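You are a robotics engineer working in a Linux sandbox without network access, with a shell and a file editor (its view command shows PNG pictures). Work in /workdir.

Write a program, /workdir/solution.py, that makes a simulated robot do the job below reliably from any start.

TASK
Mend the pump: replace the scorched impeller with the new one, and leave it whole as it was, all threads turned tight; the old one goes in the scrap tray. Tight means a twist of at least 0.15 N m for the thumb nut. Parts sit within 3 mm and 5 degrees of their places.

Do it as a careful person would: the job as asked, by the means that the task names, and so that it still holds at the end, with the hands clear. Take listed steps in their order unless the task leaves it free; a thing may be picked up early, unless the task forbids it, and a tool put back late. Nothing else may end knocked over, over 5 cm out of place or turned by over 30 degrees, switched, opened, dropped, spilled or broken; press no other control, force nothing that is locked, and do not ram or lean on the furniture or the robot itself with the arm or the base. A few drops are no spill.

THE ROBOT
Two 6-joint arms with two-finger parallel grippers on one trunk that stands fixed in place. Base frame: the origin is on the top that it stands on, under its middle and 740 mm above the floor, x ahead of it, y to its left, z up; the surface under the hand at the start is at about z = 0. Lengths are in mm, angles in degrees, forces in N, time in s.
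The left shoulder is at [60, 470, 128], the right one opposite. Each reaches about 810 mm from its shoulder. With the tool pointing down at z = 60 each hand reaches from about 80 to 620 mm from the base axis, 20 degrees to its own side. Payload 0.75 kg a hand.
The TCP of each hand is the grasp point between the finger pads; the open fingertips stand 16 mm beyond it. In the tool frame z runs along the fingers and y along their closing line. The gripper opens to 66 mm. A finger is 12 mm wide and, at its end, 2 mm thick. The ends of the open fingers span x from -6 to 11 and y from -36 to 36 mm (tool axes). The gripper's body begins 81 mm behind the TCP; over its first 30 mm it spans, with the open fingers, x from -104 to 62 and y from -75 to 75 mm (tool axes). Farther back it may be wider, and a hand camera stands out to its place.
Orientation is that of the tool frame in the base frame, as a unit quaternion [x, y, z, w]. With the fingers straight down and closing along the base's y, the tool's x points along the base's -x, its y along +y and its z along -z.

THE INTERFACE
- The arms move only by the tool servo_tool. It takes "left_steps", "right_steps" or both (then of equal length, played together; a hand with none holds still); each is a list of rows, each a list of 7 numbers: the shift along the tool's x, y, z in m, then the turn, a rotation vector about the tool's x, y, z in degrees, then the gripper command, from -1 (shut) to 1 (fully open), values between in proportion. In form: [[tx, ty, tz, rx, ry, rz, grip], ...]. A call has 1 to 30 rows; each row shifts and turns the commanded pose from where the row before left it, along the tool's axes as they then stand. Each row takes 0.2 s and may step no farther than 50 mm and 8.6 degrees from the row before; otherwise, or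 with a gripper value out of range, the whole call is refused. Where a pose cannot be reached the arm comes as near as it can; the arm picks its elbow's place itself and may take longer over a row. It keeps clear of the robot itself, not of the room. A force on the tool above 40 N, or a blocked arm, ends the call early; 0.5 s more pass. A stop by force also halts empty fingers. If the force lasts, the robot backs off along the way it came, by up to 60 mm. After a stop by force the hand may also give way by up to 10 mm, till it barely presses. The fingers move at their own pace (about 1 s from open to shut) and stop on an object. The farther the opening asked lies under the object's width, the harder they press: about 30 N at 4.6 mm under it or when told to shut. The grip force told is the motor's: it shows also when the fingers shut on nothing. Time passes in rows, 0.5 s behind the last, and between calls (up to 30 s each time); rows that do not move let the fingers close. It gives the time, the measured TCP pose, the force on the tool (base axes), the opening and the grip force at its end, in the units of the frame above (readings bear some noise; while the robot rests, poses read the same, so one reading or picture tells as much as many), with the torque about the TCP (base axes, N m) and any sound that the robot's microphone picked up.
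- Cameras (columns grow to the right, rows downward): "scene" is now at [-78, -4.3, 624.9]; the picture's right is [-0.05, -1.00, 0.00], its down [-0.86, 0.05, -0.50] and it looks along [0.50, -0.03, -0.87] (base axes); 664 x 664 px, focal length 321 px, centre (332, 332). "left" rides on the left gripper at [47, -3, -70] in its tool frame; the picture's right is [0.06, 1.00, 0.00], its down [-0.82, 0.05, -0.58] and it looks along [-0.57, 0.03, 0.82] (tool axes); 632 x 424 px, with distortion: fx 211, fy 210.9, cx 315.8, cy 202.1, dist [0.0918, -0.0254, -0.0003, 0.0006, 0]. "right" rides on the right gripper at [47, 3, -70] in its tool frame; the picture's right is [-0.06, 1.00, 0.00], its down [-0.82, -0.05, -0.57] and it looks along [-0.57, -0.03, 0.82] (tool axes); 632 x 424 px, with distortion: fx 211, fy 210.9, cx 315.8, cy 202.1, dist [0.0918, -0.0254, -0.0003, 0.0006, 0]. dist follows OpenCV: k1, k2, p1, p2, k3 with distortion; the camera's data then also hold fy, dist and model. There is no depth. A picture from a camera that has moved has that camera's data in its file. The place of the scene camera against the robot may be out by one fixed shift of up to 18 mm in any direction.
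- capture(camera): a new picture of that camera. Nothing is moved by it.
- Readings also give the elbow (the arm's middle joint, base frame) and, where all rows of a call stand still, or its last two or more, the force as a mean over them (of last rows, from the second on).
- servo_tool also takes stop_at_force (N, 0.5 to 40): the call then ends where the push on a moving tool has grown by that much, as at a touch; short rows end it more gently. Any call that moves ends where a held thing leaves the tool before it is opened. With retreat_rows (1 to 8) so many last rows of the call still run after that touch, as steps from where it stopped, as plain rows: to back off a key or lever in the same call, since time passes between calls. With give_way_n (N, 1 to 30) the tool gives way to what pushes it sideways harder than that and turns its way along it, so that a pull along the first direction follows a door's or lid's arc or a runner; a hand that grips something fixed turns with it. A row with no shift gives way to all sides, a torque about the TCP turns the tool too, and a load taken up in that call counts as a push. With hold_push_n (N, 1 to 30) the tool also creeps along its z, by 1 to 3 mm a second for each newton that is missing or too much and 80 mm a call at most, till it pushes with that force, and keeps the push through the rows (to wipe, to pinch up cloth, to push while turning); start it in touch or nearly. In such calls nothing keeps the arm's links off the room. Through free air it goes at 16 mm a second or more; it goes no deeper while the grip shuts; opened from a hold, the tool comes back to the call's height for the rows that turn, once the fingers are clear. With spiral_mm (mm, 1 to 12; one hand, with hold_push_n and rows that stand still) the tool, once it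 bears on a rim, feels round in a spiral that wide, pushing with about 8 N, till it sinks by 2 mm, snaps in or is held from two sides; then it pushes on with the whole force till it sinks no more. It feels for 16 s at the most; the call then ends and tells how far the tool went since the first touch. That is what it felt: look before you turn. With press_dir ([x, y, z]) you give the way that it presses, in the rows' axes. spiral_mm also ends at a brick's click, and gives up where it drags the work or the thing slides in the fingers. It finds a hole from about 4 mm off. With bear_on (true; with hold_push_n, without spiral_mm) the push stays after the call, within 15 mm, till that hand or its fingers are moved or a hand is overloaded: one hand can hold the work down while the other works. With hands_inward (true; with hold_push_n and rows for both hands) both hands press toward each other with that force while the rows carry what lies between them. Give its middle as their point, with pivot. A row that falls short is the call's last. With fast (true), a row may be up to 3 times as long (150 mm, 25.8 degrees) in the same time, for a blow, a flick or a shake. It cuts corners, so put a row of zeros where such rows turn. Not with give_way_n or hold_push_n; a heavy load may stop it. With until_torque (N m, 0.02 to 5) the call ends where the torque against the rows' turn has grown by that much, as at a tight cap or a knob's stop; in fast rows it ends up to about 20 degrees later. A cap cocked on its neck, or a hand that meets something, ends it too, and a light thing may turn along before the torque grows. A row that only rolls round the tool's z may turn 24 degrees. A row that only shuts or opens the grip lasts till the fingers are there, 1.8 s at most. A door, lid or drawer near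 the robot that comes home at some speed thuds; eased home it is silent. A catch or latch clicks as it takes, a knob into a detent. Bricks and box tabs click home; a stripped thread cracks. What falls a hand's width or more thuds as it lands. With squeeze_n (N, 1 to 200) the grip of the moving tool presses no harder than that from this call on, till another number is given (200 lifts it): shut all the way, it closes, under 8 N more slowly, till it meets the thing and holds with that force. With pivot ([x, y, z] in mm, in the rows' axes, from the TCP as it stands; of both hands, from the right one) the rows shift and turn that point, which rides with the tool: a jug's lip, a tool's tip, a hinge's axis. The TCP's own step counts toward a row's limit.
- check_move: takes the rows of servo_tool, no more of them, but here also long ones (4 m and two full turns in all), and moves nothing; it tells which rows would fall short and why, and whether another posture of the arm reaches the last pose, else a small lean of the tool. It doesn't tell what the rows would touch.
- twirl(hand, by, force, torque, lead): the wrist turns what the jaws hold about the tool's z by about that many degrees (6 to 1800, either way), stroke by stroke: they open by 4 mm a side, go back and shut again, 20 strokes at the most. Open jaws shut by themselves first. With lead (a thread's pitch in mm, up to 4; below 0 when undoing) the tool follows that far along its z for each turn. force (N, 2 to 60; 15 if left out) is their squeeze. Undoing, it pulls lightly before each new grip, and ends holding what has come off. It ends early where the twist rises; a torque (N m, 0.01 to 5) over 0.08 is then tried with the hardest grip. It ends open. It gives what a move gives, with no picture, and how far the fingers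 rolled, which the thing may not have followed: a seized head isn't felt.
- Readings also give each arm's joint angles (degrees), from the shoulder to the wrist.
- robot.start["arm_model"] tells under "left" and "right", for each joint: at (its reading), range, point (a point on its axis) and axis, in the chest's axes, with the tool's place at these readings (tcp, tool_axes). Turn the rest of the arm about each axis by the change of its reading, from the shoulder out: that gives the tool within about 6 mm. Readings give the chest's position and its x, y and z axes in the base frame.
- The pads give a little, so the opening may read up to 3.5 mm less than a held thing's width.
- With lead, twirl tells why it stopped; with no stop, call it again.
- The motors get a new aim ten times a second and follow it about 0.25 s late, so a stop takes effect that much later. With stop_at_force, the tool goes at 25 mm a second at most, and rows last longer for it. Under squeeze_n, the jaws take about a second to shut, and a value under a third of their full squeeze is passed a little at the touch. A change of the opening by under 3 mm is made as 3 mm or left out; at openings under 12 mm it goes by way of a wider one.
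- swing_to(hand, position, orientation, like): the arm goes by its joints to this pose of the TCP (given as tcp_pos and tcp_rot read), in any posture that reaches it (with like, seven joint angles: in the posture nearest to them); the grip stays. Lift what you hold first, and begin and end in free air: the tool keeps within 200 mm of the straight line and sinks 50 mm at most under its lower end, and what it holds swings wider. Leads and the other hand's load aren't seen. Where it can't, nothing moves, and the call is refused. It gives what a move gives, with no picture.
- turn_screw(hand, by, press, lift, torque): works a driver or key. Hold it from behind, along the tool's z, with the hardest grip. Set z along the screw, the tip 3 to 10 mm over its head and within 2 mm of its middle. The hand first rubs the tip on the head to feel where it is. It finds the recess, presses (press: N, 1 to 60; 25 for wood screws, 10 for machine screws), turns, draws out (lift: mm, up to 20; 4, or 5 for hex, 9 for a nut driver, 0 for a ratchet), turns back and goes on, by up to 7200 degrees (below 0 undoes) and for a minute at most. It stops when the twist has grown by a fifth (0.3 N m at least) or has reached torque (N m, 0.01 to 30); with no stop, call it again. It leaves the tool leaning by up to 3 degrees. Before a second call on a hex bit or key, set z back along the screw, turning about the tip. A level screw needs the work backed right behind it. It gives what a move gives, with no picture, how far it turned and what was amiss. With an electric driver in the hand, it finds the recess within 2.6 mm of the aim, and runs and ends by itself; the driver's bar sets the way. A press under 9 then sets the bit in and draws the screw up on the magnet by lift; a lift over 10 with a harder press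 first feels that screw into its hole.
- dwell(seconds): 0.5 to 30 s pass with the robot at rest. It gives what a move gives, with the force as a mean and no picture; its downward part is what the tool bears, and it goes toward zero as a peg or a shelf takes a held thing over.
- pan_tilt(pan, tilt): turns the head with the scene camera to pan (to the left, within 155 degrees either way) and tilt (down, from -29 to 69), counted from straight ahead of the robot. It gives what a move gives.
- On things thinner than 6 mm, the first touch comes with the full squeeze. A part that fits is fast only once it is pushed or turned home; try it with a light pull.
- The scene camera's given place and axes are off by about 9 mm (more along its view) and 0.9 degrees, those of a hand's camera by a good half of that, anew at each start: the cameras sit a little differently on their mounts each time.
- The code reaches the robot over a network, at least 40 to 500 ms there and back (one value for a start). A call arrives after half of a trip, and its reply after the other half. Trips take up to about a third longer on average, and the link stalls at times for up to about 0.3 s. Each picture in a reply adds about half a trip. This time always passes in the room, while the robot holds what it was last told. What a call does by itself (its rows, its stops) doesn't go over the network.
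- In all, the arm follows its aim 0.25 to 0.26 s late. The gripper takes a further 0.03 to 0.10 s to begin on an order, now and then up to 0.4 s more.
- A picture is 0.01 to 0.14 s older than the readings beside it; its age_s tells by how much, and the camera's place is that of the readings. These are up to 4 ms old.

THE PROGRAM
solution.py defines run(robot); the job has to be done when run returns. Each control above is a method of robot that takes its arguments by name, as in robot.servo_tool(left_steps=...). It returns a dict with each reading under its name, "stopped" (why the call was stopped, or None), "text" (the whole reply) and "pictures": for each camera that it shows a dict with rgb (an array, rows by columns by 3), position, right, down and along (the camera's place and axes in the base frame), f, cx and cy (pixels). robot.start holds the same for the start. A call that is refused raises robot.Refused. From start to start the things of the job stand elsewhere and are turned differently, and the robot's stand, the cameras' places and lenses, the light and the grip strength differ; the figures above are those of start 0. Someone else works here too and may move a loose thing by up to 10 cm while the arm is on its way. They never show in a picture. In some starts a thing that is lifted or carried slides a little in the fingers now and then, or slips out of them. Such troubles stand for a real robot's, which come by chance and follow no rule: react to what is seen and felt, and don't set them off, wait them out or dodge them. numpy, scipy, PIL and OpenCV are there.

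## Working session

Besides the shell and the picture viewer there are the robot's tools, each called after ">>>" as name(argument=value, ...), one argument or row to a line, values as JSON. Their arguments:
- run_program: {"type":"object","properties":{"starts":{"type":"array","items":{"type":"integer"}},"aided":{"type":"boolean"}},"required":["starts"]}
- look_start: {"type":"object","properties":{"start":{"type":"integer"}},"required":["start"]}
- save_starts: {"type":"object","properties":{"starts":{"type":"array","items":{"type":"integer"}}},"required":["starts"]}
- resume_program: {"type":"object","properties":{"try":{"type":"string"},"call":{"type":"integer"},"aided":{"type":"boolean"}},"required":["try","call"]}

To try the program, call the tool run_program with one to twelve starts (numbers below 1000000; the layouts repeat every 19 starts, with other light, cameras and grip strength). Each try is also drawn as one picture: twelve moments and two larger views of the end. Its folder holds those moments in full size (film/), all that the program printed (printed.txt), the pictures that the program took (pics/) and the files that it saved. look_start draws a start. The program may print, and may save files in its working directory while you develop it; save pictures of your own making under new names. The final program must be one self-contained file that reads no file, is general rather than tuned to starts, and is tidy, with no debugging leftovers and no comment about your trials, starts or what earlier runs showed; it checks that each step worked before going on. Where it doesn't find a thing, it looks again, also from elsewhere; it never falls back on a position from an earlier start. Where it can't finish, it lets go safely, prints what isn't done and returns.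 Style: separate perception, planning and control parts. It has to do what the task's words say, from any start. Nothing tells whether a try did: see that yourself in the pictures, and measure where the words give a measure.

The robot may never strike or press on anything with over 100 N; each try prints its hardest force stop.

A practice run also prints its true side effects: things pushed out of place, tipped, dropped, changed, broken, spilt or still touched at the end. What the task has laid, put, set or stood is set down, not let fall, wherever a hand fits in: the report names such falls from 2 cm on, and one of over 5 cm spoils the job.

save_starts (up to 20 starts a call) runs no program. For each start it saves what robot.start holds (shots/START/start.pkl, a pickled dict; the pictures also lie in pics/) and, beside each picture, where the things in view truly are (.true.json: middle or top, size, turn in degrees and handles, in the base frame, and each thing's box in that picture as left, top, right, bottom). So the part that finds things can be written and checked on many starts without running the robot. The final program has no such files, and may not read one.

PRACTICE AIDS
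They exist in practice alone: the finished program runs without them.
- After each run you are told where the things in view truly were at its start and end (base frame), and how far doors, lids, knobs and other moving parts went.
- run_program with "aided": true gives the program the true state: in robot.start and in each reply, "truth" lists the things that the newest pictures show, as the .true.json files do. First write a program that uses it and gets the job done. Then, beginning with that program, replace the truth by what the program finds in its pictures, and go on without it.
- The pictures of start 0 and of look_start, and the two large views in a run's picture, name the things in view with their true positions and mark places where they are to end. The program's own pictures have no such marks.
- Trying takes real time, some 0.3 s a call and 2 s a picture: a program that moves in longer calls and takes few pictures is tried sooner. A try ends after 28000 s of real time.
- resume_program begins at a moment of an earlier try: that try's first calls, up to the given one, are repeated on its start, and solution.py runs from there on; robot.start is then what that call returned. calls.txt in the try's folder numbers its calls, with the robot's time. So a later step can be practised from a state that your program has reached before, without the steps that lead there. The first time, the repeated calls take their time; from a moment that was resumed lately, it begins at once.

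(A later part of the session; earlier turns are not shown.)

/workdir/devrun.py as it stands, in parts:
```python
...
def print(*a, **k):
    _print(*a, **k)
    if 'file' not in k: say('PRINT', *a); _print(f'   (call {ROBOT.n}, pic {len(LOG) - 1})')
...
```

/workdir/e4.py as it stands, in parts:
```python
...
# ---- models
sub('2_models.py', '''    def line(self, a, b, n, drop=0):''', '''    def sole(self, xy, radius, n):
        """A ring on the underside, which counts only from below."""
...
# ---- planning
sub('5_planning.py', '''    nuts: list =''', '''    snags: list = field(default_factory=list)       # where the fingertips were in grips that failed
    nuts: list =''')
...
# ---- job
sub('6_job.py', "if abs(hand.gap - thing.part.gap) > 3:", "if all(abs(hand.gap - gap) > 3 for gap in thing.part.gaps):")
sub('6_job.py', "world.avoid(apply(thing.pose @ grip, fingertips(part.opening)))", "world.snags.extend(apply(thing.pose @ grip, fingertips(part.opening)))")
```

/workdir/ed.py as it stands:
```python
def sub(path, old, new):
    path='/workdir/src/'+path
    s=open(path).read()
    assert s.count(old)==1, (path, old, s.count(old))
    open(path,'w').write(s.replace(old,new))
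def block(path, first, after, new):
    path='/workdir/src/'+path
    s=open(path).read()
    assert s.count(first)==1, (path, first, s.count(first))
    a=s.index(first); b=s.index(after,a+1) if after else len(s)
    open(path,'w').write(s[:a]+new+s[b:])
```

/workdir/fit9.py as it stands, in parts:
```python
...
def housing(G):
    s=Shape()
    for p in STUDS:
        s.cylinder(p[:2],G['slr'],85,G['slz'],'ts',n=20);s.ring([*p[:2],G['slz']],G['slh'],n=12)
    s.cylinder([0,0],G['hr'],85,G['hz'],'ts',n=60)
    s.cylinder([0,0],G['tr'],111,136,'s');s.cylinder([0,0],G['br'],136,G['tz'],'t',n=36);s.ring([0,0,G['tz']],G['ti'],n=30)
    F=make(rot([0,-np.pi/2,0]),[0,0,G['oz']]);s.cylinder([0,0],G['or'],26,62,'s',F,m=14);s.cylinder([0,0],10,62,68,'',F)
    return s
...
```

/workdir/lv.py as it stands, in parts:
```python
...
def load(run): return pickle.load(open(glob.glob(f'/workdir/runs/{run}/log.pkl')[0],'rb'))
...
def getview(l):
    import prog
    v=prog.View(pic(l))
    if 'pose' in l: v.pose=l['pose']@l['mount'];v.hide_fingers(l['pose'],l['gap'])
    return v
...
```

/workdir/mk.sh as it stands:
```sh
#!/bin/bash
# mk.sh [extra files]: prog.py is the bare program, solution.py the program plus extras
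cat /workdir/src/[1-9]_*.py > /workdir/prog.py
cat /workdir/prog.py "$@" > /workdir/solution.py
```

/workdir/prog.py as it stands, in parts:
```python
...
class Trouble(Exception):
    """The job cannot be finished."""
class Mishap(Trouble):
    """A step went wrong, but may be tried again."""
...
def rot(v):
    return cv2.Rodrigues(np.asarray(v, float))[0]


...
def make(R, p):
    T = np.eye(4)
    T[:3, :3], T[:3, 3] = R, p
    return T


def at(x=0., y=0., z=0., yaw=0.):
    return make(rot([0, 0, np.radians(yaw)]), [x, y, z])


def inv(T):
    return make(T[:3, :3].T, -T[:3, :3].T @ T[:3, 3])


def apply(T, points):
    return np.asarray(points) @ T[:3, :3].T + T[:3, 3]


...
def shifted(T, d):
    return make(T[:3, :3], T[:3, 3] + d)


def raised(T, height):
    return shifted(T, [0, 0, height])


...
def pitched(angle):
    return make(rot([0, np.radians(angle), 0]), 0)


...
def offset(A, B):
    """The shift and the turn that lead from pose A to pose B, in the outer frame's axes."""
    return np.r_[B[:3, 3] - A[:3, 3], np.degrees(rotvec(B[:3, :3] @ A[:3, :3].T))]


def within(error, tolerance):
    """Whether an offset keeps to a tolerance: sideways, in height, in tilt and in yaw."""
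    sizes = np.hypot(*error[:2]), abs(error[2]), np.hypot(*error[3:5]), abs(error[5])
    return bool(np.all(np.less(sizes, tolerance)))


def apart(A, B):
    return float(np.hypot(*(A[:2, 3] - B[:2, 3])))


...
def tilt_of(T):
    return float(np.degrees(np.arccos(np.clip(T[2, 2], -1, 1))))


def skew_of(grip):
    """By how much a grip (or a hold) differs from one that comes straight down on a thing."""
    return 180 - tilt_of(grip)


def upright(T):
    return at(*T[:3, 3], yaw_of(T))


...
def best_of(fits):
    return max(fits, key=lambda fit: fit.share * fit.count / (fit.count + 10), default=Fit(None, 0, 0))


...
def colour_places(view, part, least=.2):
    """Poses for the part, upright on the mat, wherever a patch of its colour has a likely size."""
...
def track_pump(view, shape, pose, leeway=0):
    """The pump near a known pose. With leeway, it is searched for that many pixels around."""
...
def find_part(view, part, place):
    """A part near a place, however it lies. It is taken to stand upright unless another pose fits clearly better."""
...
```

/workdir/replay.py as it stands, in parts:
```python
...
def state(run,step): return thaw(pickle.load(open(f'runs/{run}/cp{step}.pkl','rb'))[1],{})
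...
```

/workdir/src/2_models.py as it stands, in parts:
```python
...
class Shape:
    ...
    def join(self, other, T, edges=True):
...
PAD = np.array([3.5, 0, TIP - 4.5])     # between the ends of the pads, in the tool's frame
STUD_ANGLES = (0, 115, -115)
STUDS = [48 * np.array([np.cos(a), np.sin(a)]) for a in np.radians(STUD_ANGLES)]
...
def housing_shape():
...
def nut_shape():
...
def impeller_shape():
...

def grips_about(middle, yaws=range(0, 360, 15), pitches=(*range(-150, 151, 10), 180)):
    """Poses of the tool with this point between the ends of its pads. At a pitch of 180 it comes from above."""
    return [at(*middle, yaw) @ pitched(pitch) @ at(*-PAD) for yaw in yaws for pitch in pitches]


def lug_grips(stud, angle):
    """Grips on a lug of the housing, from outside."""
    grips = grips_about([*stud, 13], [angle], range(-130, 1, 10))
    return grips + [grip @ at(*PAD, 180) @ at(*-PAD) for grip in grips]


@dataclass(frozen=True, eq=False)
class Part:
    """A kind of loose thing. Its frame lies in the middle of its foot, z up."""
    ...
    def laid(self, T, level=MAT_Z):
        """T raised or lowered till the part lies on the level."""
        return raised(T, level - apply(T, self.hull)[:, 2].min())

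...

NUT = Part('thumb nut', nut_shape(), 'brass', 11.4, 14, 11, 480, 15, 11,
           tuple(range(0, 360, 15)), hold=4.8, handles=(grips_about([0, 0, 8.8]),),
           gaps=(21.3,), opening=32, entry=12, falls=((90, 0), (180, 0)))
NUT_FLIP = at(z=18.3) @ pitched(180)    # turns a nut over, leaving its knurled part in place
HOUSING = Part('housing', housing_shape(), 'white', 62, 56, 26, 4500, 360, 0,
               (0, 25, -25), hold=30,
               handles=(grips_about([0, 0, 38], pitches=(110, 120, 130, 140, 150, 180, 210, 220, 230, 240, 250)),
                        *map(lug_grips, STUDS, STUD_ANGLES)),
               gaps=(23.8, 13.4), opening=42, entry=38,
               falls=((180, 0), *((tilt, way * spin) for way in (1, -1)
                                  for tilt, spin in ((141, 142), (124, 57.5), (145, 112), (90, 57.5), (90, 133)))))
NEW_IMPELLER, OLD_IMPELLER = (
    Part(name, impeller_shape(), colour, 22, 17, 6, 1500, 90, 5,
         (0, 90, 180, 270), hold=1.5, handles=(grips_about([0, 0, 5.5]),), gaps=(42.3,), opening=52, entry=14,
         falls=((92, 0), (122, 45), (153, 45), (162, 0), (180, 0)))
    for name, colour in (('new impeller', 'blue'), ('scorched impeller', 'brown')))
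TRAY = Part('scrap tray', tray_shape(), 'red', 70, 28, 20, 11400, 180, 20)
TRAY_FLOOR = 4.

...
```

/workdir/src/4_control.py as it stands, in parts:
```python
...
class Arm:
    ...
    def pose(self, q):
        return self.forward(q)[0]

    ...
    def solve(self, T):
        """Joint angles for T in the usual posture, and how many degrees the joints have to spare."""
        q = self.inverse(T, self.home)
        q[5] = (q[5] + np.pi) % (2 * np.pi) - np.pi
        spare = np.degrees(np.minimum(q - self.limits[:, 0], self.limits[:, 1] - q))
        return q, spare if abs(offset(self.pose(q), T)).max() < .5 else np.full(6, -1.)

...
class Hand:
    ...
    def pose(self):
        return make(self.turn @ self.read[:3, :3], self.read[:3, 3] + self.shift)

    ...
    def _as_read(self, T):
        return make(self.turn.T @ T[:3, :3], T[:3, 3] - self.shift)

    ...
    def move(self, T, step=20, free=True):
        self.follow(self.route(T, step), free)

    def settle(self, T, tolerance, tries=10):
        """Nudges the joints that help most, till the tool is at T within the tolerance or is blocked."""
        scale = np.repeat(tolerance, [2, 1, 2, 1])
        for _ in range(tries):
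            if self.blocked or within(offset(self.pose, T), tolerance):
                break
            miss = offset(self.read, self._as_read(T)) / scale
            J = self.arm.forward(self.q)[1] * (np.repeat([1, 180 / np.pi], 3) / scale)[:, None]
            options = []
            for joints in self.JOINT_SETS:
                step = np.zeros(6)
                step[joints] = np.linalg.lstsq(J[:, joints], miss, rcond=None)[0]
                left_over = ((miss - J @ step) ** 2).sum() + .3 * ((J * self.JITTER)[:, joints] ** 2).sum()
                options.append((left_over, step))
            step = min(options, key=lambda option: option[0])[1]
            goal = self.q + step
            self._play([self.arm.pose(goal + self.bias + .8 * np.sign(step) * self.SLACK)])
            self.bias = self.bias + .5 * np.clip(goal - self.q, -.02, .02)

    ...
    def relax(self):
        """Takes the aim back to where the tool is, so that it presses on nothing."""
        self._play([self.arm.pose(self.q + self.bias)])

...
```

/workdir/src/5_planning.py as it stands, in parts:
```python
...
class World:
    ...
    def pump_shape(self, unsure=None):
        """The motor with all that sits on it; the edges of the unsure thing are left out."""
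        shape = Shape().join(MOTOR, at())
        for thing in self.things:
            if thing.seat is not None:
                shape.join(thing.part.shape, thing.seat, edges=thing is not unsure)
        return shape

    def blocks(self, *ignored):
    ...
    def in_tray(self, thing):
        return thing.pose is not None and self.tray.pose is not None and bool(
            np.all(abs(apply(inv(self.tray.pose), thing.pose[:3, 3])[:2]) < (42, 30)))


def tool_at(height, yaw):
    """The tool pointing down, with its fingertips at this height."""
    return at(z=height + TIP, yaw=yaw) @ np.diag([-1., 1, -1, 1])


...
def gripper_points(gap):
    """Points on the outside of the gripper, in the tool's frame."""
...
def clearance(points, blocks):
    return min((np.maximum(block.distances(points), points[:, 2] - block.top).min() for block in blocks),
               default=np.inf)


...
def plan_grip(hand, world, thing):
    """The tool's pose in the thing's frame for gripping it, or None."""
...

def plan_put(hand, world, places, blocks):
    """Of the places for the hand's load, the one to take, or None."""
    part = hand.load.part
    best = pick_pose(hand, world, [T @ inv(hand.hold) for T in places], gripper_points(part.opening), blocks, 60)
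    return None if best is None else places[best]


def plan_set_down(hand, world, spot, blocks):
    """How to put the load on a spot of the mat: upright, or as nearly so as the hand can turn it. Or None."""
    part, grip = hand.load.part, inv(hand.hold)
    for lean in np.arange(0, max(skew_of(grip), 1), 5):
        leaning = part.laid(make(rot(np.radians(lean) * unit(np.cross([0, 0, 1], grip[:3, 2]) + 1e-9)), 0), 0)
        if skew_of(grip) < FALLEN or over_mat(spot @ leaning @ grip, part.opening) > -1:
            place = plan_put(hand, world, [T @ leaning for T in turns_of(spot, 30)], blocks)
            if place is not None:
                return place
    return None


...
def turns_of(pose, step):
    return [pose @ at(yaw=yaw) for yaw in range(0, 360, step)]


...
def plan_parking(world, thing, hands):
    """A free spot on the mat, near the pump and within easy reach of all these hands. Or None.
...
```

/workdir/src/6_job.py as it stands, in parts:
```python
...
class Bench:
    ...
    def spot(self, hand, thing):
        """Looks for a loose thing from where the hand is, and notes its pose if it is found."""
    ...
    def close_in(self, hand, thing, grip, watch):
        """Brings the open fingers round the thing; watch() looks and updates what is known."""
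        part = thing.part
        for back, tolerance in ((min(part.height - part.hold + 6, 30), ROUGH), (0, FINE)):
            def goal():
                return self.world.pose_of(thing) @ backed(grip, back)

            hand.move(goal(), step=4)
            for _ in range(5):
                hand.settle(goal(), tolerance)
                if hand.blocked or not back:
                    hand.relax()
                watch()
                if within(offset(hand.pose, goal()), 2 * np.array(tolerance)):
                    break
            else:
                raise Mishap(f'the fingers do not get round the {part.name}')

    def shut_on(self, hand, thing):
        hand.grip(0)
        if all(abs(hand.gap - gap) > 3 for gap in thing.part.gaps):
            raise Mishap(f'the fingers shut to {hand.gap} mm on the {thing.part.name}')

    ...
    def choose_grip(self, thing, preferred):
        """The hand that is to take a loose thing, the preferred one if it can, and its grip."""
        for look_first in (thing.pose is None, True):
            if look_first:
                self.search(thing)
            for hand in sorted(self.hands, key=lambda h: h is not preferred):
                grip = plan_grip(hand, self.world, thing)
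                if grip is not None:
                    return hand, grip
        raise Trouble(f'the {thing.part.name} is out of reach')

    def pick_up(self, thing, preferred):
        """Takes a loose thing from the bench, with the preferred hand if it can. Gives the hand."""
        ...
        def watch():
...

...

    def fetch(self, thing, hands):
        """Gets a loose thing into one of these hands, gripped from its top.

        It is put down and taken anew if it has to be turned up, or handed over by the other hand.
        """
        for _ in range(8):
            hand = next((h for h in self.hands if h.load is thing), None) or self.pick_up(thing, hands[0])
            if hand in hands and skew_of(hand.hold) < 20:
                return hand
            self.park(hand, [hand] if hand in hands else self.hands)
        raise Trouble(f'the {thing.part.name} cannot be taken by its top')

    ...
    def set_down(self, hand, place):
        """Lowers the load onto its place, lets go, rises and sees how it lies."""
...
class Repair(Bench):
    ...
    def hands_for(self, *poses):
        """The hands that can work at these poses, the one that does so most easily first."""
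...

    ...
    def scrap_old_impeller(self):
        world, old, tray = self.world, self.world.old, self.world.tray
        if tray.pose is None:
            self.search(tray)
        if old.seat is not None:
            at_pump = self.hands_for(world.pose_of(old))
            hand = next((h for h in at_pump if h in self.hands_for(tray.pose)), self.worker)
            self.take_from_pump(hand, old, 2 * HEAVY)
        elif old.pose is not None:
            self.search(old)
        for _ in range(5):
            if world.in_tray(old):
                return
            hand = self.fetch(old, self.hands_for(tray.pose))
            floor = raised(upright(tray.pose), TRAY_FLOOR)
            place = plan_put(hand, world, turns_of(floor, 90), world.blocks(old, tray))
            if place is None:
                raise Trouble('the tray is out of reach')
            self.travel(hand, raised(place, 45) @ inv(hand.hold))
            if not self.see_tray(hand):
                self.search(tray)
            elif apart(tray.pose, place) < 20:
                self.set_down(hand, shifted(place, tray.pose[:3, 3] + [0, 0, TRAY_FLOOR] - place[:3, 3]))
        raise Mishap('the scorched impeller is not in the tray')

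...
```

```bash
cd /workdir; cat replay.py; cat > t37.py <<'EOF'
# pump fix in spot pictures near the pump
from replay import *
import glob,os
for d in sorted(sum((glob.glob('runs/'+a) for a in sys.argv[1:]),[])):
    run=os.path.basename(d);L=lv.load(run)
    cps=sorted((pickle.load(open(f,'rb'))[0],int(f.split('cp')[-1][:-4])) for f in glob.glob(d+'/cp*.pkl'));n=0
    for i,l in enumerate(L):
        fs=[f for f in l['fits'] if f['kind']=='find']
        if not fs or l['cam']=='scene' or l['hold'] is not None: continue
        T={t['name']:t for t in l['truth'] if 'centre' in t};m=T.get('pump motor')
        ts=[t for t in l['truth'] if t['name'].endswith(fs[0]['name']) and 'centre' in t and t['centre'][2]<80]
        if not m or not ts: continue
        M=at(*m['centre'][:2],0,m['yaw']+90)
        t=min(ts,key=lambda t:apart(M,at(*t['centre'])))
        if apart(M,at(*t['centre']))>135: continue
        n+=1
        if n>10: break
        k=[k for c,k in cps if c<=l['n']][-1];w=state(run,k).world
        for th in w.things:
            if th.part.name==fs[0]['name'] and th.seat is not None and (th.part is not NUT or th is w.nuts[k-1 if k<4 else k-8]): th.seat=None
        v=lv.getview(l);f=track_pump(v,w.pump_shape(),w.pump,40)
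        g=max(fs,key=lambda f:f['share']);h={'thumb nut':7,'housing':28}.get(g['name'],8.5)
        true=apply(inv(M),t['centre'])+[.7,0,0]
        if f.pose is None: print(run,i,'none');continue
        print(run,i,g['name'][:8],'at',true.round(),'pump %.2f %d'%(f.share,f.count),'off',offset(w.pump,f.pose).round(1),'err before',(apply(inv(w.pump)@g['pose'],[0,0,h])-true).round(1),'after',(apply(inv(f.pose)@g['pose'],[0,0,h])-true).round(1),flush=True)
EOF
timeout 570 python t37.py '036_start69' '036_start74' '036_start7[1578]' '026_start6*' 2>&1 | cut -c1-220
```

```text
"""Replays the pictures of housing insertions through see_pump, compares with the truth."""
import sys,glob,pickle,lv,numpy as np
import prog
from prog import *
np.set_printoptions(precision=1,suppress=True,linewidth=190)
CONST={k:v for k,v in vars(prog).items() if isinstance(v,Part)}
def thaw(v,memo):
    if isinstance(v,list): return [thaw(x,memo) for x in v]
    if isinstance(v,tuple) and v and isinstance(v[0],str):
        if v[0]=='@robot': return None
        if v[0]=='@const': return CONST[v[1]]
        if v[0]=='@ref': return memo[v[1]]
        if v[0]=='@obj':
            o=memo[v[2]]=object.__new__(getattr(prog,v[1]));o.__dict__.update({k:thaw(x,memo) for k,x in v[3].items()});return o
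    return v
def state(run,step): return thaw(pickle.load(open(f'runs/{run}/cp{step}.pkl','rb'))[1],{})
if __name__=='__main__':
  for d in sorted(glob.glob('runs/'+sys.argv[1])):
    run=d[5:]
    if not glob.glob(d+'/cp8.pkl'): continue
    L=lv.load(run);b=state(run,7);h=b.worker;w=b.world
    idx=[i for i,l in enumerate(L) if 'fit_housing>insert' in l['where']]
    h.load=w.housing;w.housing.pose=None;E=[]
    for k,i in enumerate(idx):
        l=L[i];h.q=l['q'];h.read=h.arm.pose(h.q);h.gap=l['gap']
        if k==0: h.correct(l['pose']);h.hold=l['hold']
        def look(l=l):
            v=View(lv.pic(l));v.pose=h.pose@h.mount;v.hide_fingers(h.pose,h.gap);return v
        h.look=look
        b.see_pump(h,leeway=40 if k==0 else 0)
        t={x['name']:x for x in l['truth']};m=t.get('pump motor');hs=t['pump housing']
        if m is None: continue
        M=at(*m['centre'][:2],0,m['yaw']+90)
        true=apply(inv(M),hs['centre'])+[.7,0,0]
        est=apply(inv(w.pump)@h.load_pose,[-6.2,0,28.1])
        if est[2]-28.1>118 and est[2]-28.1<135: E.append(est-true)
    E=np.array(E);print(run,len(E),'mean',E.mean(0),'max',abs(E).max(0),flush=True)
026_start61 81 new impe at [-112.   55.   14.] pump 0.00 0 off [-70.6  56.8  50.8   0.    0.    0. ] err before [-2.9 -2.8 -1. ] after [ 68.5 -58.6 -51.8]
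026_start61 82 new impe at [-112.   55.   14.] pump 0.79 85 off [ 2.2  7.  -7.1  2.   0.2  1.9] err before [-2.6  1.8 -3.7] after [-3.  -0.8  1. ]
026_start63 80 new impe at [-21.  87.  27.] pump 0.68 143 off [-1.8  0.6 -0.3  0.2  0.4  0.1] err before [-1.7 -0.1 -0.2] after [ 0.1 -0.6 -0.4]
026_start63 81 new impe at [-21.  87.  27.] pump 0.80 195 off [-0.   1.  -3.4  0.4 -0.8  0.3] err before [-0.6 -0.4 -3.7] after [ 0.2 -1.1 -0.6]
026_start64 78 new impe at [-36. 116.  20.] pump 0.22 4 off [-48.5  70.1  37.4   1.1   2.1  -5.4] err before [-2.4 -0.4  0.7] after [ 42.6 -69.8 -37.3]
026_start64 79 new impe at [-36. 116.  20.] pump 0.33 7 off [-4.4 87.1 42.2 -0.6 -0.1  3.6] err before [-2.6 -1.3 -0.5] after [  3.9 -86.1 -42.3]
026_start65 78 scorched at [  8. -96.  20.] pump 0.88 134 off [-0.2 -3.9  0.2 -0.8  0.2  1.2] err before [ 1.6 -2.5 -0.4] after [-0.4  0.9 -1.8]
026_start65 79 scorched at [  8. -96.  20.] pump 0.73 132 off [-2.8 -2.8  0.8 -0.1  0.6  2.5] err before [ 1.2 -1.7  0.3] after [-0.4  0.7 -0.7]
026_start66 81 new impe at [-107.  -40.   15.] pump 0.74 157 off [-2.7 -2.  -0.2  0.2  0.4  0.1] err before [-1.9 -2.   0.1] after [ 0.6  0.2 -0.3]
026_start66 82 new impe at [-107.  -40.   15.] pump 0.76 174 off [-4.  -1.9 -3.4  0.7  0.6 -0.3] err before [-3.5 -1.1 -2.6] after [0.5 0.4 0.1]
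036_start69 141 thumb nu at [77. 22. 22.] pump 0.78 148 off [-2.5  0.6  1.6 -0.1  0.1 -0.2] err before [-0.2  2.4  6.5] after [2.2 2.  5. ]
036_start69 142 thumb nu at [77. 22. 22.] pump 0.34 27 off [ 8.  17.4  5.1 -0.5  0.3 -2.3] err before [ 2.7  2.2 -3.6] after [ -5.7 -12.4  -8.3]
036_start69 144 thumb nu at [77. 22. 22.] pump 0.84 228 off [-1.9  0.7 -0.1 -0.1 -0.1 -0. ] err before [-135.2 -400.9   10.6] after [-133.1 -401.7   10.1]
036_start69 145 thumb nu at [77. 22. 22.] pump 0.81 337 off [-0.3 -0.3  0.4 -0.1 -0.2 -0.1] err before [  3.3 -36.9  18.4] after [  3.8 -36.5  17.8]
036_start69 146 thumb nu at [77. 22. 22.] pump 0.56 56 off [-4.  -0.7  3.  -0.4  0.6  0.1] err before [-1.7 -2.  -3.1] after [ 2.1 -1.5 -5.1]
036_start69 147 thumb nu at [77. 22. 22.] pump 0.49 54 off [-2.1 -1.7  1.7 -1.  -0.2  0.8] err before [-0.8 -2.  -5.7] after [ 1.6 -1.8 -7.4]
036_start69 153 thumb nu at [85. -4. 22.] pump 0.26 20 off [-2.8 -4.5 -4.6 -1.3 -0.6  9.1] err before [-10.   24.3   1.9] after [-4.  15.4  6. ]
036_start69 154 thumb nu at [ 85. -10.  22.] pump 0.26 36 off [-11.1  -0.5 -11.4   1.6  -0.1  10.6] err before [-11.   30.3   1.2] after [ 2.6 15.7 12. ]
036_start71 79 new impe at [-115.  -60.   14.] pump 0.41 17 off [-54.  -49.5  33.3   1.    0.5  -1.2] err before [ 1.4 -0.2 -0.5] after [ 56.4  47.1 -34.1]
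036_start71 80 new impe at [-115.  -60.   14.] pump 0.36 19 off [-86.1 -44.8  34.6   0.1   0.6  -4. ] err before [ 2.2 -0.8 -0.5] after [ 90.3  41.2 -35.4]
036_start71 165 thumb nu at [-26. 122.  18.] pump 0.00 0 off [-24.   63.3  41.8   0.    0.    0. ] err before [2.7 2.2 0.5] after [ 26.  -61.4 -41.3]
036_start74 62 thumb nu at [112.  52.  18.] pump 0.00 0 off [55.3 58.  29.2  0.   0.   0. ] err before [-2.8  1.1  0.9] after [-58.6 -56.4 -28.3]
036_start74 87 scorched at [-14. -83.  21.] pump 0.76 116 off [-2.5 -0.9  0.1 -0.4  0.3  0.2] err before [ 16.8 -75.1  13.5] after [ 18.6 -74.5  12.5]
036_start74 88 scorched at [-14. -83.  21.] pump 0.75 39 off [-0.3  1.2  1.6  0.6 -0.6 -1.1] err before [-6.1  0.8 -1.1] after [-4.1 -0.6 -1.6]
036_start74 89 scorched at [-14. -83.  21.] pump 0.60 59 off [ 4.3 20.2 26.4  1.2 -3.  -0.3] err before [-17.    0.6  15.8] after [-20.2 -19.5  -6.7]
036_start74 91 scorched at [-14. -83.  21.] pump 0.70 105 off [-1.3 -1.2  0.  -0.3 -0.6 -0.3] err before [  0.6  -1.3 -11.3] after [  2.6  -0.2 -11.7]
036_start74 92 scorched at [-14. -83.  21.] pump 0.69 38 off [10.9 43.7  5.1 -1.  -1.1  1.1] err before [-15.5 -19.9   9.9] after [-29.  -63.2   2.9]
036_start74 94 scorched at [-14. -83.  21.] pump 0.72 109 off [-2.4 -1.1  0.1 -0.4  0.3  0.1] err before [  0.8  -1.2 -12.2] after [  2.9  -0.2 -12.9]
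036_start74 95 scorched at [-14. -83.  21.] pump 0.69 130 off [-2.6 -1.2  0.2 -0.1  0.2  0.1] err before [-4.2 -3.4  1.4] after [-1.8 -2.3  0.9]
036_start74 96 scorched at [-14. -83.  21.] pump 0.72 132 off [-1.5 -1.3 -0.3 -0.2  0.1 -0.7] err before [-3.8  0.1 12. ] after [-1.4  1.1 12.1]
036_start74 103 scorched at [-29. -82.  22.] pump 0.70 108 off [ 6.  -7.9  0.4 -0.   0.3  8.5] err before [ 16.7 -11.7   0.7] after [-1.9 -0.1  0.2]
036_start75 123 housing at [ 60. 107.  46.] pump 0.63 40 off [ 0.4  2.6 -1.9  1.8 -1.7 -0.1] err before [ 5.2  3.  -0.6] after [ 6.   1.9 -4. ]
036_start75 124 housing at [ 60. 107.  46.] pump 0.88 86 off [-0.8  2.5 -1.4  0.6  0.4 -0.1] err before [ 4.8  4.2 -1.4] after [ 5.   2.3 -0.7]
036_start75 125 housing at [ 60. 107.  46.] pump 0.62 43 off [ 1.2  7.  -3.4  6.6 -1.6  0.6] err before [ 4.9  4.2 -1.2] after [  6.1   1.2 -11.8]
036_start78 66 housing at [102.  85.  39.] pump 0.65 42 off [ 1.6  2.1 -2.3  2.8 -2.7  0.6] err before [6.1 1.8 0.2] after [ 7.2  0.3 -6.8]
036_start78 67 housing at [102.  85.  39.] pump 0.52 35 off [  0.  -18.2 -10.4  -4.3   0.8   0.8] err before [ 6.   1.8 -0.1] after [ 6.5 14.4 19.4]
```

```bash
cd /workdir; cat tr.sh; awk '/INJECT/{f=1} f' runs/036_start69/trace.txt | cut -c1-190 | grep -v "    colour" | head -70
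```

```text
#!/bin/bash
# tr.sh RUN from to : trace lines by call number
awk -v a=$2 -v b=$3 '{n=substr($1,2)+0; if(n>=a&&n<=b) print}' /workdir/runs/$1/trace.txt | cut -c1-${4:-170}
[552 t785 p140] INJECT ('drop', 8, 0.6) [369.82  37.37 135.52]
[553 t786 p140] REPLY None ['heard: thud']
[553 t786 p140]   roll 1 (0, 26.3) True twist 0.0 l tip [369.83  37.5  143.8 ] F[ 2.  -4.9 -0.1] gap 26.7
[554 t787 p140] PRINT the thumb nut slipped out of the fingers; trying again
[554 t787 p140] RECOVER
[556 t790 p140]   roll 1 (0, 26.3) True twist -0.01 l tip [369.8   36.96 145.43] F[-1.5  1.2 -1.3] gap 26.1
[557 t792 p140]   follow 7 l tip [369.86  36.77 174.82] F[-4.4  5.3 -2.2] gap 26.1 err [-0.05 -0.05  4.39] j [ 55.  44.  28.  -1. 109.  98.]
[557 t792 p140] PICK_UP
[557 t792 p140] ENGAGE
[557 t792 p140] REST
[558 t793 p140]   roll 1 (0, 32) True twist 0.03 l tip [369.86  36.77 174.82] F[-1.5  2.7 -1.4] gap 32.0
[560 t802 p140]   follow 36 l tip [370.29  40.07  62.32] F[ 0.  -0.5  0.3] gap 32.0 err [1.05 2.88 5.32] j [  54.   41.   57.   -0.   84. -101.]
[561 t802 p141]     find thumb nut 0.69 54 [364.96  46.07  27.56 -92.01  39.87 105.21]
[561 t802 p141] ENGAGE
[561 t802 p141] REST
[563 t811 p141]   follow 31 l tip [343.13  72.19  61.31] F[0.9 0.4 1.9] gap 32.0 err [-0.81  3.65  3.02] j [ 56.  11. 118. -15.  11.  17.]
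[564 t811 p142]     track thumb nut 0.79 58 [ 3.27  0.35 -8.77 -6.79 -7.23  4.7 ]
[564 t811 p142]     find thumb nut 0.79 58 [ 368.34   46.22   18.76 -105.14   41.11  100.84]
[564 t811 p142] SEARCH
[564 t811 p142] REST
[565 t818 p142]   follow 26 l tip [266.46 390.84 230.55] F[ 0.3 -0.7 -2.7] gap 32.0 err [-3.86  1.18  0.54] j [ 22. -26. 112.  -0.  94.  16.]
[565 t818 p142] REST
[566 t818 p143] ENGAGE
[566 t818 p143] REST
[567 t823 p143]   follow 19 l tip [362.46  46.22 137.83] F[-3.2  3.8 -0.6] gap 32.0 err [-2.48  0.11 -3.17] j [55. 38. 48. -0. 97.  4.]
[568 t823 p144]     track thumb nut 0.7 57 [ -1.46  -2.78  -2.32 -13.08 -12.76   2.56]
[568 t823 p144]     find thumb nut 0.79 70 [336.19  34.43  19.24   1.03  85.32  -0.07]
[568 t823 p144]     find thumb nut 0.8 40 [ 233.74 -353.36   30.96 -109.34    5.38  138.46]
[568 t823 p144] ENGAGE
[568 t823 p144] REST
[569 t826 p144]   follow 5 l tip [306.84  22.47 153.22] F[ 3.  -4.9  2. ] gap 32.0 err [-1.02 -2.28 -6.02] j [61. 36. 48. -0. 99. 10.]
[570 t826 p145]     track thumb nut 0.58 49 [-3.29 -2.75  1.35 -5.14 -5.38  2.99]
[570 t826 p145]     track thumb nut 0.57 36 [-1.07  0.28  1.5  -0.24 -0.02 -0.01]
[570 t826 p145]     track thumb nut 0.57 46 [-0.39  0.45  1.52 -0.29  0.25 -0.  ]
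[570 t826 p145]     find thumb nut 0.57 46 [ 363.97   11.9    47.42  -68.86 -166.29    0.9 ]
[570 t826 p145] ENGAGE
[570 t826 p145] REST
[571 t831 p145]   follow 14 l tip [371.08  52.74  56.04] F[4.2 3.5 1.9] gap 31.0 err [ 8.8   9.86 -8.47] j [ 53.  52.  39.  -0. 103.   5.]
[572 t831 p146]     track thumb nut 0.71 56 [ 2.19 -1.13 -8.58 -6.11 -6.35  1.81]
[572 t831 p146]     find thumb nut 0.7 55 [ 363.84   42.08   19.94 -111.3    43.16   95.84]
[572 t831 p146] ENGAGE
[572 t831 p146] REST
[573 t836 p146] PRINT the left arm was stopped: out of reach; trying again
[573 t836 p146] RECOVER
[575 t838 p146]   roll 1 (0, 42.0) True twist 0.06 l tip [354.8   43.7  113.09] F[ 3.3 -4.5  4.7] gap 41.9
[575 t838 p146] PICK_UP
[575 t838 p146] ENGAGE
[575 t838 p146] REST
[576 t840 p146]   roll 1 (0, 32) True twist 0.0 l tip [354.91  44.89 109.21] F[ 2.4 -2.3  0.9] gap 32.0
[577 t844 p146]   follow 14 l tip [367.65  43.42  54.79] F[ 3.6 -4.5  0.9] gap 32.0 err [2.21 2.61 0.52] j [ 54.  53.  37.   1. 103.   7.]
[578 t844 p147]     track thumb nut 0.71 60 [ 0.71 -0.38 -3.01  0.82  0.38 -2.39]
[578 t844 p147]     find thumb nut 0.68 57 [ 364.57   41.79   17.23 -108.68   44.87   94.8 ]
[578 t844 p147] CLOSE_IN
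[579 t847 p147]   follow 8 l tip [369.56  42.03  27.79] F[ 8.8 -7.5  7.4] gap 32.0 err [ 6.96 -1.53  2.03] j [54. 54. 40.  1. 99.  6.]
[580 t848 p147]   settle 1 [ 6.33 -0.42  1.63 -0.77 -0.98  1.88] [ 17.1 -16.7   9.7]
[582 t849 p148]     track thumb nut 0.64 54 [ 0.04  0.41  1.64 -0.9  -1.14 -1.17]
[583 t850 p148]   settle 1 [ 4.98  2.47 -0.81 -0.33 -0.46  1.45] [ 16.2 -15.3   5.4]
[585 t851 p149]     track thumb nut 0.54 44 [ 1.05 -0.69 -1.85 -2.54 -2.22  1.23]
[586 t853 p149]   settle 1 [ 4.78  2.12  1.19 -0.05 -0.39  0.53] [ 16.8 -13.9   6. ]
[588 t854 p150]     track thumb nut 0.48 41 [ 1.87 -1.85 -6.85 -1.4  -2.26 -2.58]
[588 t854 p150]   settle 0 [3.89 3.2  8.15 1.17 1.74 3.11] [ 15.1 -11.5   6. ]
[590 t855 p151]     track thumb nut 0.48 41 [ 0.22  0.38  1.05 -0.19 -0.04  0.37]
[591 t856 p151]   settle 1 [ 5.28  0.49  6.71 -0.54 -0.75  1.19] [ 17.1 -13.7   8. ]
[593 t857 p152]     track thumb nut 0.41 35 [ 0.45 -1.22 -2.35 -0.77 -1.41 -1.8 ]
[593 t857 p152] PRINT the fingers do not get round the thumb nut; trying again
[593 t857 p152] RECOVER
[595 t859 p152]   roll 1 (0, 41.4) True twist 0.29 l tip [370.72  44.13  26.86] F[ 9.5 -2.3  0.9] gap 40.9
[596 t863 p152]   follow 12 l tip [360.89  45.85  51.73] F[ 3.5 -3.6 -4. ] gap 41.6 err [ -9.28   1.17 -20.2 ] j [55. 45. 51. -1. 92.  1.]
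[596 t863 p152] PICK_UP
[596 t863 p152] ENGAGE
```

```bash
cd /workdir; cat > t38.py <<'EOF'
import glob,re,collections,numpy as np
C=collections.Counter()
for f in sorted(glob.glob('runs/0[23][0-9]_*/trace.txt')):
    cur=None;last=''
    for l in open(f):
        m=re.match(r'\[(\d+) t\d+ p-?\d+\] (.*)',l)
        if not m: continue
        s=m[2]
        if s.startswith('====='): step=s[6:8]
        if s.startswith('PICK_UP'): last='pick'
        if s.startswith('CLOSE_IN'): cur=[];n0=m[1];continue
        if cur is not None and s.startswith('  settle'):
            F=np.array(s.split('[')[-1].strip(']').split(),float);cur.append(abs(F[2])>9 or np.hypot(*F[:2])>13)
        elif cur is not None and (s.startswith(('  roll','PRINT'))):
            ok=s.startswith('  roll');C[ok,sum(cur)]+=1
            if sum(cur)>=2: print(f[5:-10],step,n0,ok,''.join('B' if b else '.' for b in cur))
            cur=None
print(sorted(C.items()))
EOF
python t38.py
```

```text
023_start40 10 823 False ..BB
036_start69 8  578 False BBBBB
036_start73 6  285 False .BBBBB
036_start73 6  310 False .BBBBB
036_start73 6  334 False .BBBBB
036_start73 6  358 False .BBBBB
036_start73 6  384 False B.BBBBB
036_start73 6  412 False B.BBBBB
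036_start74 5  373 False BBBBB
036_start74 5  468 False ..BBBBB
[((False, np.int64(0)), 17), ((False, np.int64(1)), 6), ((False, np.int64(2)), 1), ((False, np.int64(5)), 7), ((False, np.int64(6)), 2), ((True, np.int64(0)), 591), ((True, np.int64(1)), 1)]
```

```bash
cd /workdir; cat > e5.py <<'EOF'
from ed import *
block('2_models.py','def grips_about','@dataclass(frozen=True, eq=False)','''def grips_about(middle, yaws=range(0, 360, 15), pitches=(*range(-150, 151, 10), 180)):
    """Poses of the tool with the middle between the ends of its pads. At a pitch of 180 it comes from above."""
    return [middle @ at(yaw=yaw) @ pitched(pitch) @ at(*-PAD) for yaw in yaws for pitch in pitches]


def lug_grips(stud, angle):
    """Grips on a lug of the housing, from outside."""
    lug, pitches = at(*stud, 13, angle), np.arange(0, 131, 10)
    return grips_about(lug, [0], -pitches) + grips_about(lug, [180], pitches)


''')
block('2_models.py', "NUT = Part('thumb nut'", "TRAY = Part", '''NUT = Part('thumb nut', nut_shape(), 'brass', 11.4, 14, 11, 480, 15, 11,
           yaws=tuple(range(0, 360, 15)), hold=4.8, gaps=(21.3, 12.6), opening=32, entry=12,
           handles=(grips_about(at(z=8.8)),
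                    grips_about(at(z=7) @ pitched(90) @ at(yaw=90), (0, 180), range(0, 360, 10))),
           falls=((90, 0), (180, 0)))
NUT_FLIP = at(z=18.3) @ pitched(180)    # turns a nut over, leaving its knurled part in place
HOUSING = Part('housing', housing_shape(), 'white', 62, 56, 26, 4500, 360, 0,
               yaws=(0, 25, -25), hold=30, gaps=(23.8, 13.4), opening=42, entry=38,
               handles=(grips_about(at(z=38), pitches=(*range(110, 151, 10), 180, *range(210, 251, 10))),
                        *map(lug_grips, STUDS, STUD_ANGLES)),
               falls=((180, 0), *((tilt, way * spin) for way in (1, -1)
                                  for tilt, spin in ((141, 142), (145, 112), (124, 57), (90, 57), (90, 133)))))
NEW_IMPELLER, OLD_IMPELLER = (
    Part(name, impeller_shape(), colour, 22, 17, 6, 1500, 90, 5,
         yaws=(0, 90, 180, 270), hold=1.5, gaps=(42.3,), opening=52, entry=14,
         handles=(grips_about(at(z=5.5)),), falls=((92, 0), (122, 45), (153, 45), (162, 0), (180, 0)))
    for name, colour in (('new impeller', 'blue'), ('scorched impeller', 'brown')))
''')
sub('5_planning.py','''def plan_set_down(''','''def plan_discard(hand, world, floor, blocks):
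    """How to put the load on a floor with the tool pointing down, whichever way up it then lies. Or None."""
    part = hand.load.part
    held = tool_at(0, 0) @ hand.hold
    lying = part.laid(shifted(held, -apply(held, part.centre)), 0)
    return plan_put(hand, world, [T @ lying for T in turns_of(floor, 90)], blocks)


def plan_set_down(''')
sub('5_planning.py','''def plan_put(''','''def grip_room(world, thing, grip):
    return clearance(apply(thing.pose @ grip, gripper_points(thing.part.opening)), world.blocks(thing))


def plan_put(''')
block('6_job.py','''            for hand in sorted(self.hands, key=lambda h: h is not preferred):
                grip = plan_grip''','''        raise Trouble(f'the {thing.part.name} is out of reach')

    def pick_up''','''            options = []
            for hand in sorted(self.hands, key=lambda h: h is not preferred):
                grip = plan_grip(hand, self.world, thing)
                if grip is not None:
                    options.append((grip_room(self.world, thing, grip), hand, grip))
                    if options[-1][0] > 5:
                        break
            if options:
                return max(options, key=lambda option: option[0])[1:]
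''')
block('6_job.py','''            hand.move(goal(), step=4)
            for _ in range(5):''','''    def shut_on''','''            hand.move(goal(), step=4)
            snags = 0
            for left in reversed(range(5)):
                hand.settle(goal(), tolerance)
                snags += hand.blocked
                if hand.blocked or not back:
                    hand.relax()
                watch()
                if within(offset(hand.pose, goal()), 2 * np.array(tolerance)):
                    break
                if snags > 1 or not left:
                    raise Mishap(f'the fingers do not get round the {part.name}')

''')
sub('6_job.py','''    def fetch(self, thing, hands):
        """Gets a loose thing into one of these hands, gripped from its top.
''','''    def fetch(self, thing, hands, skew=20):
        """Gets a loose thing into one of these hands, in a grip that differs by at most skew from one from above.
''')
sub('6_job.py','skew_of(hand.hold) < 20:','skew_of(hand.hold) <= skew:')
sub('6_job.py','''            hand = self.fetch(old, self.hands_for(tray.pose))
            floor = raised(upright(tray.pose), TRAY_FLOOR)
            place = plan_put(hand, world, turns_of(floor, 90), world.blocks(old, tray))
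''','''            hand = self.fetch(old, self.hands_for(tray.pose), skew=180)
            floor = raised(upright(tray.pose), TRAY_FLOOR)
            place = plan_discard(hand, world, floor, world.blocks(old, tray))
''')
sub('6_job.py','''            elif apart(tray.pose, place) < 20:
                self.set_down(hand, shifted(place, tray.pose[:3, 3] + [0, 0, TRAY_FLOOR] - place[:3, 3]))
''','''            elif apart(tray.pose, floor) < 20:
                self.set_down(hand, shifted(place, tray.pose[:3, 3] + [0, 0, TRAY_FLOOR] - floor[:3, 3]))
''')
sub('5_planning.py',"apply(inv(self.tray.pose), thing.pose[:3, 3])[:2]","apply(inv(self.tray.pose) @ thing.pose, thing.part.centre)[:2]")
EOF
python e5.py; ./mk.sh; cat > t39.py <<'EOF'
from replay import *
import time
def prep(run,k):
    b=state(run,k);b.world.snags=[]
    for h in b.hands: h.arm.limits[4,0]=np.radians(15)
    return b
def show(b,th):
    w=b.world
    for h in b.hands:
        t0=time.time();g=plan_grip(h,w,th)
        if g is None: print(h.side,'none');continue
        T=th.pose@g
        print(h.side,'skew %.0f'%skew_of(g),'pad',apply(g,PAD),'tool z',T[:3,2].round(2),'close',T[:3,1].round(2),'room %.0f'%grip_room(w,th,g),'q',np.degrees(h.arm.solve(h._as_read(T))[0]),'%.1fs'%(time.time()-t0))
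        h.load,h.hold=th,inv(g);spot=plan_parking(w,th,[b.worker]);p=plan_set_down(h,w,spot,w.blocks(th))
        if p is None: print('   no set down',spot[:3,3])
        else: print('   set down lean %.0f'%tilt_of(p),'tool z',(p@g)[:3,2].round(2),'%.1fs'%(time.time()-t0))
        h.load=None
np.set_printoptions(precision=2)
if __name__=='__main__':
    print(NUT.handles[1][0][:3,1],apply(NUT.handles[1][0],PAD))
    b=prep('036_start69',8);n=b.world.nuts[0];n.pose=make(rot(np.radians([-108.68,44.87,94.8])),[364.57,41.79,17.23]);show(b,n)
    for run,k,i in (('036_start70',7,160),('036_start76',4,73)):
        b=prep(run,k);w=b.world;w.housing.seat=None;l=lv.load(run)[i];v=lv.getview(l)
        w.housing.pose=best_of(find_part(v,HOUSING,p) for p in colour_places(v,HOUSING)).pose;print(w.housing.pose[:3,3],tilt_of(w.housing.pose));show(b,w.housing)
EOF
python t39.py
```

```text
[-0.  0.  1.] [0. 0. 7.]
left skew 90 pad [0. 0. 7.] tool z [-0.38 -0.53 -0.76] close [-0.7   0.7  -0.14] room 3 q [39.4  41.64 75.65 42.44 71.96 59.72] 2.0s
   set down lean 65 tool z [-0.32 -0.27 -0.91] 2.2s
right skew 140 pad [-1.75  0.    8.56] tool z [-0.48  0.47 -0.74] close [ 0.7   0.71 -0.  ] room 1 q [47.18 53.51 52.76 42.47 74.73 79.47] 1.9s
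   set down lean 100 tool z [-0.    0.64 -0.77] 2.1s
[296.91 160.77  63.2 ] 140.9937311349004
left skew 70 pad [48.  0. 13.] tool z [-0.58 -0.79 -0.21] close [ 0.7  -0.61  0.38] room 19 q [  15.02   31.29  109.72   66.92   94.11 -168.03] 2.5s
   set down lean 20 tool z [ 0.   -0.77 -0.64] 2.6s
right skew 170 pad [-20.29  43.5   13.  ] tool z [ 0.51  0.35 -0.79] close [-0.66 -0.44 -0.62] room 1 q [ 73.28  46.09  58.13 -32.42  47.68 -38.6 ] 2.3s
   set down lean 100 tool z [ 0.08  0.94 -0.34] 2.5s
[253.47 197.61  63.17] 141.407103580124
left skew 100 pad [48.  0. 13.] tool z [-0.1  -0.78 -0.62] close [-0.83  0.41 -0.38] room 33 q [ 15.2   -3.78 142.9   67.71  56.55  19.7 ] 2.1s
   set down lean 25 tool z [ 0.97  0.   -0.26] 2.3s
right skew 180 pad [-20.29  43.5   13.  ] tool z [ 0.53  0.34 -0.78] close [-0.53 -0.59 -0.61] room 29 q [ 78.2   55.85  38.58 -30.96  60.39 -47.24] 2.1s
   set down lean 104 tool z [ 0.91  0.33 -0.24] 2.3s
```

```bash
cd /workdir; cat > cfg_r.py <<'EOF'
LAST, TRIES, LEAVE = 99, 6, False
RESUME = [('036_start73', 6, 7), ('036_start69', 8, 9, ('drop', 8, .6)), ('036_start74', 5, 6, ('drop', 5, .7)), ('036_start70', 7, 8, ('drop', 7, .8)), ('036_start76', 4, 5, ('drop', 4, .4))]
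EOF
./mk.sh devrun.py cfg_r.py xinj.py; python -c "import solution"; rm -f trace.txt
```

```text
(no output)
```

>>> resume_program(
  try="036_start76",
  call=247,
  aided=true,
)

```text
start 76: the program ran to its end; ended at 672 s after 106 calls; force stops 0; side effects: none; picture: runs/037_start76/film.png
truly, at the start (base frame, mm): pump housing middle [273.0, 20.0, 113.0], turned -90.0 degrees; new impeller middle [230.0, 237.0, 20.0], turned 24.0 degrees; thumb nut middle [327.0, 20.0, 118.0], turned -90.0 degrees; thumb nut middle [259.0, 63.0, 118.0], turned -90.0 degrees; thumb nut middle [259.0, -24.0, 118.0], turned -90.0 degrees; pump scrap top [281.0, -195.0, 15.0], turned -90.0 degrees; pump motor middle [280.0, 20.0, 67.0], turned -90.0 degrees; scrap tray middle [281.0, -195.0, 25.0], turned -90.0 degrees; pump job board middle [341.0, 20.0, 17.0], turned -90.0 degrees; pump leaflet middle [611.0, -250.0, 133.0], turned -90.0 degrees
truly, at the end (base frame, mm): pump housing middle [381.0, 185.0, 39.0], turned 89.0 degrees; new impeller middle [228.0, 236.0, 20.0], turned 23.0 degrees; thumb nut middle [426.0, 44.0, 18.0], turned -96.0 degrees; thumb nut middle [294.0, 274.0, 18.0], turned 37.0 degrees; thumb nut middle [352.0, 303.0, 18.0], turned -154.0 degrees; scorched impeller middle [278.0, 20.0, 98.0], turned -90.0 degrees; pump scrap top [281.0, -195.0, 15.0], turned -90.0 degrees; pump job board middle [341.0, 20.0, 17.0], turned -90.0 degrees; pump motor middle [279.0, 20.0, 67.0], turned -90.0 degrees; scrap tray middle [281.0, -195.0, 25.0], turned -90.0 degrees; pump leaflet middle [611.0, -250.0, 133.0], turned -90.0 degrees
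RESUMING 036_start76 4
4 take off the housing call 247 | the housing slipped out of the fingers; trying again
   (call 279, pic 3)
DONE 671.2 168
   (call 353, pic 21)
```

>>> resume_program(
  try="036_start73",
  call=283,
  aided=true,
)

```text
start 73: the program ran to its end; ended at 597 s after 89 calls; force stops 0; side effects: none; picture: runs/038_start73/film.png
truly, at the start (base frame, mm): pump housing middle [273.0, -80.0, 113.0], turned -90.0 degrees; new impeller middle [159.0, -28.0, 13.0], turned 77.0 degrees; thumb nut middle [327.0, -80.0, 118.0], turned -90.0 degrees; thumb nut middle [259.0, -36.0, 118.0], turned -90.0 degrees; thumb nut middle [259.0, -123.0, 118.0], turned -90.0 degrees; pump scrap top [281.0, -295.0, 15.0], turned -90.0 degrees; scrap tray middle [281.0, -295.0, 25.0], turned -90.0 degrees; pump motor middle [280.0, -80.0, 67.0], turned -90.0 degrees; pump job board middle [341.0, -80.0, 17.0], turned -90.0 degrees; pump leaflet middle [613.0, -329.0, 133.0], turned -89.0 degrees
truly, at the end (base frame, mm): pump housing middle [411.0, -190.0, 39.0], turned -120.0 degrees; new impeller middle [279.0, -80.0, 98.0], turned 89.0 degrees; thumb nut middle [398.0, -313.0, 18.0], turned 148.0 degrees; thumb nut middle [448.0, -351.0, 18.0], turned -80.0 degrees; scorched impeller middle [285.0, -294.0, 24.0], turned -92.0 degrees; pump scrap top [281.0, -295.0, 15.0], turned -90.0 degrees; pump motor middle [280.0, -80.0, 67.0], turned -90.0 degrees; pump job board middle [341.0, -80.0, 17.0], turned -90.0 degrees; scrap tray middle [281.0, -295.0, 25.0], turned -90.0 degrees; pump leaflet middle [613.0, -329.0, 133.0], turned -89.0 degrees
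RESUMING 036_start73 6
6 fit the new impeller call 283 | the fingers do not get round the new impeller; trying again
   (call 297, pic 3)
DONE 596.7 90
   (call 372, pic 19)
```

>>> resume_program(
  try="036_start74",
  call=307,
  aided=true,
)

```text
start 74: the program ran to its end; ended at 648 s after 65 calls; force stops 0; side effects: none; picture: runs/039_start74/film.png
truly, at the start (base frame, mm): pump housing middle [273.0, 20.0, 113.0], turned -90.0 degrees; new impeller middle [280.0, 200.0, 20.0], turned 152.0 degrees; thumb nut middle [327.0, 20.0, 118.0], turned -90.0 degrees; thumb nut middle [259.0, 64.0, 118.0], turned -90.0 degrees; thumb nut middle [259.0, -23.0, 118.0], turned -90.0 degrees; pump scrap top [281.0, -195.0, 15.0], turned -90.0 degrees; pump motor middle [280.0, 20.0, 67.0], turned -90.0 degrees; scrap tray middle [281.0, -195.0, 25.0], turned -90.0 degrees; pump job board middle [341.0, 20.0, 17.0], turned -90.0 degrees; pump leaflet middle [613.0, -238.0, 133.0], turned -91.0 degrees
truly, at the end (base frame, mm): pump housing middle [390.0, 251.0, 39.0], turned -60.0 degrees; new impeller middle [280.0, 200.0, 20.0], turned 152.0 degrees; thumb nut middle [425.0, 52.0, 18.0], turned -49.0 degrees; thumb nut middle [386.0, 135.0, 18.0], turned 37.0 degrees; thumb nut middle [447.0, 114.0, 18.0], turned 150.0 degrees; scorched impeller middle [279.0, -194.0, 24.0], turned -81.0 degrees; pump scrap top [281.0, -195.0, 15.0], turned -90.0 degrees; scrap tray middle [281.0, -195.0, 25.0], turned -90.0 degrees; pump motor middle [278.0, 18.0, 67.0], turned -89.0 degrees; pump job board middle [341.0, 20.0, 17.0], turned -90.0 degrees; pump leaflet middle [613.0, -238.0, 133.0], turned -91.0 degrees
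RESUMING 036_start74 5
5 put the scorched impeller in the tray call 307 | the scorched impeller slipped out of the fingers; trying again
   (call 341, pic 7)
the scorched impeller slipped out of the fingers; trying again
   (call 365, pic 14)
DONE 648.2 79
   (call 372, pic 16)
```

>>> resume_program(
  try="036_start70",
  call=427,
  aided=true,
)

```text
start 70: the program ran to its end; ended at 862 s after 95 calls; force stops 0; side effects: pump housing is still touched; picture: runs/040_start70/film.png
truly, at the start (base frame, mm): pump housing middle [273.0, 20.0, 113.0], turned -90.0 degrees; new impeller middle [265.0, 252.0, 20.0], turned 124.0 degrees; thumb nut middle [327.0, 20.0, 118.0], turned -90.0 degrees; thumb nut middle [259.0, 64.0, 118.0], turned -90.0 degrees; thumb nut middle [259.0, -23.0, 118.0], turned -90.0 degrees; pump scrap top [281.0, -195.0, 15.0], turned -90.0 degrees; scrap tray middle [281.0, -195.0, 25.0], turned -90.0 degrees; pump motor middle [280.0, 20.0, 67.0], turned -90.0 degrees; pump job board middle [341.0, 20.0, 17.0], turned -90.0 degrees; pump leaflet middle [615.0, -150.0, 133.0], turned -89.0 degrees
truly, at the end (base frame, mm): pump housing middle [391.0, 183.0, 103.0], turned 91.0 degrees; new impeller middle [277.0, 19.0, 98.0], turned 89.0 degrees; thumb nut middle [423.0, 54.0, 18.0], turned 108.0 degrees; thumb nut middle [408.0, 292.0, 18.0], turned -123.0 degrees; scorched impeller middle [280.0, -189.0, 24.0], turned -90.0 degrees; pump scrap top [281.0, -195.0, 15.0], turned -90.0 degrees; pump motor middle [277.0, 19.0, 67.0], turned -89.0 degrees; pump job board middle [341.0, 20.0, 17.0], turned -90.0 degrees; scrap tray middle [281.0, -195.0, 25.0], turned -90.0 degrees; pump leaflet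 middle [615.0, -150.0, 133.0], turned -89.0 degrees
RESUMING 036_start70 7
7 put the housing back call 427 | the housing slipped out of the fingers; trying again
   (call 447, pic 3)
the housing finds nothing to stand on; trying again
   (call 510, pic 20)
the housing is not seen in the fingers; trying again
   (call 513, pic 21)
the housing is not seen in the fingers; trying again
   (call 516, pic 22)
the housing is not seen in the fingers; trying again
   (call 519, pic 23)
GIVING UP the housing is not seen in the fingers
   (call 522, pic 24)
```

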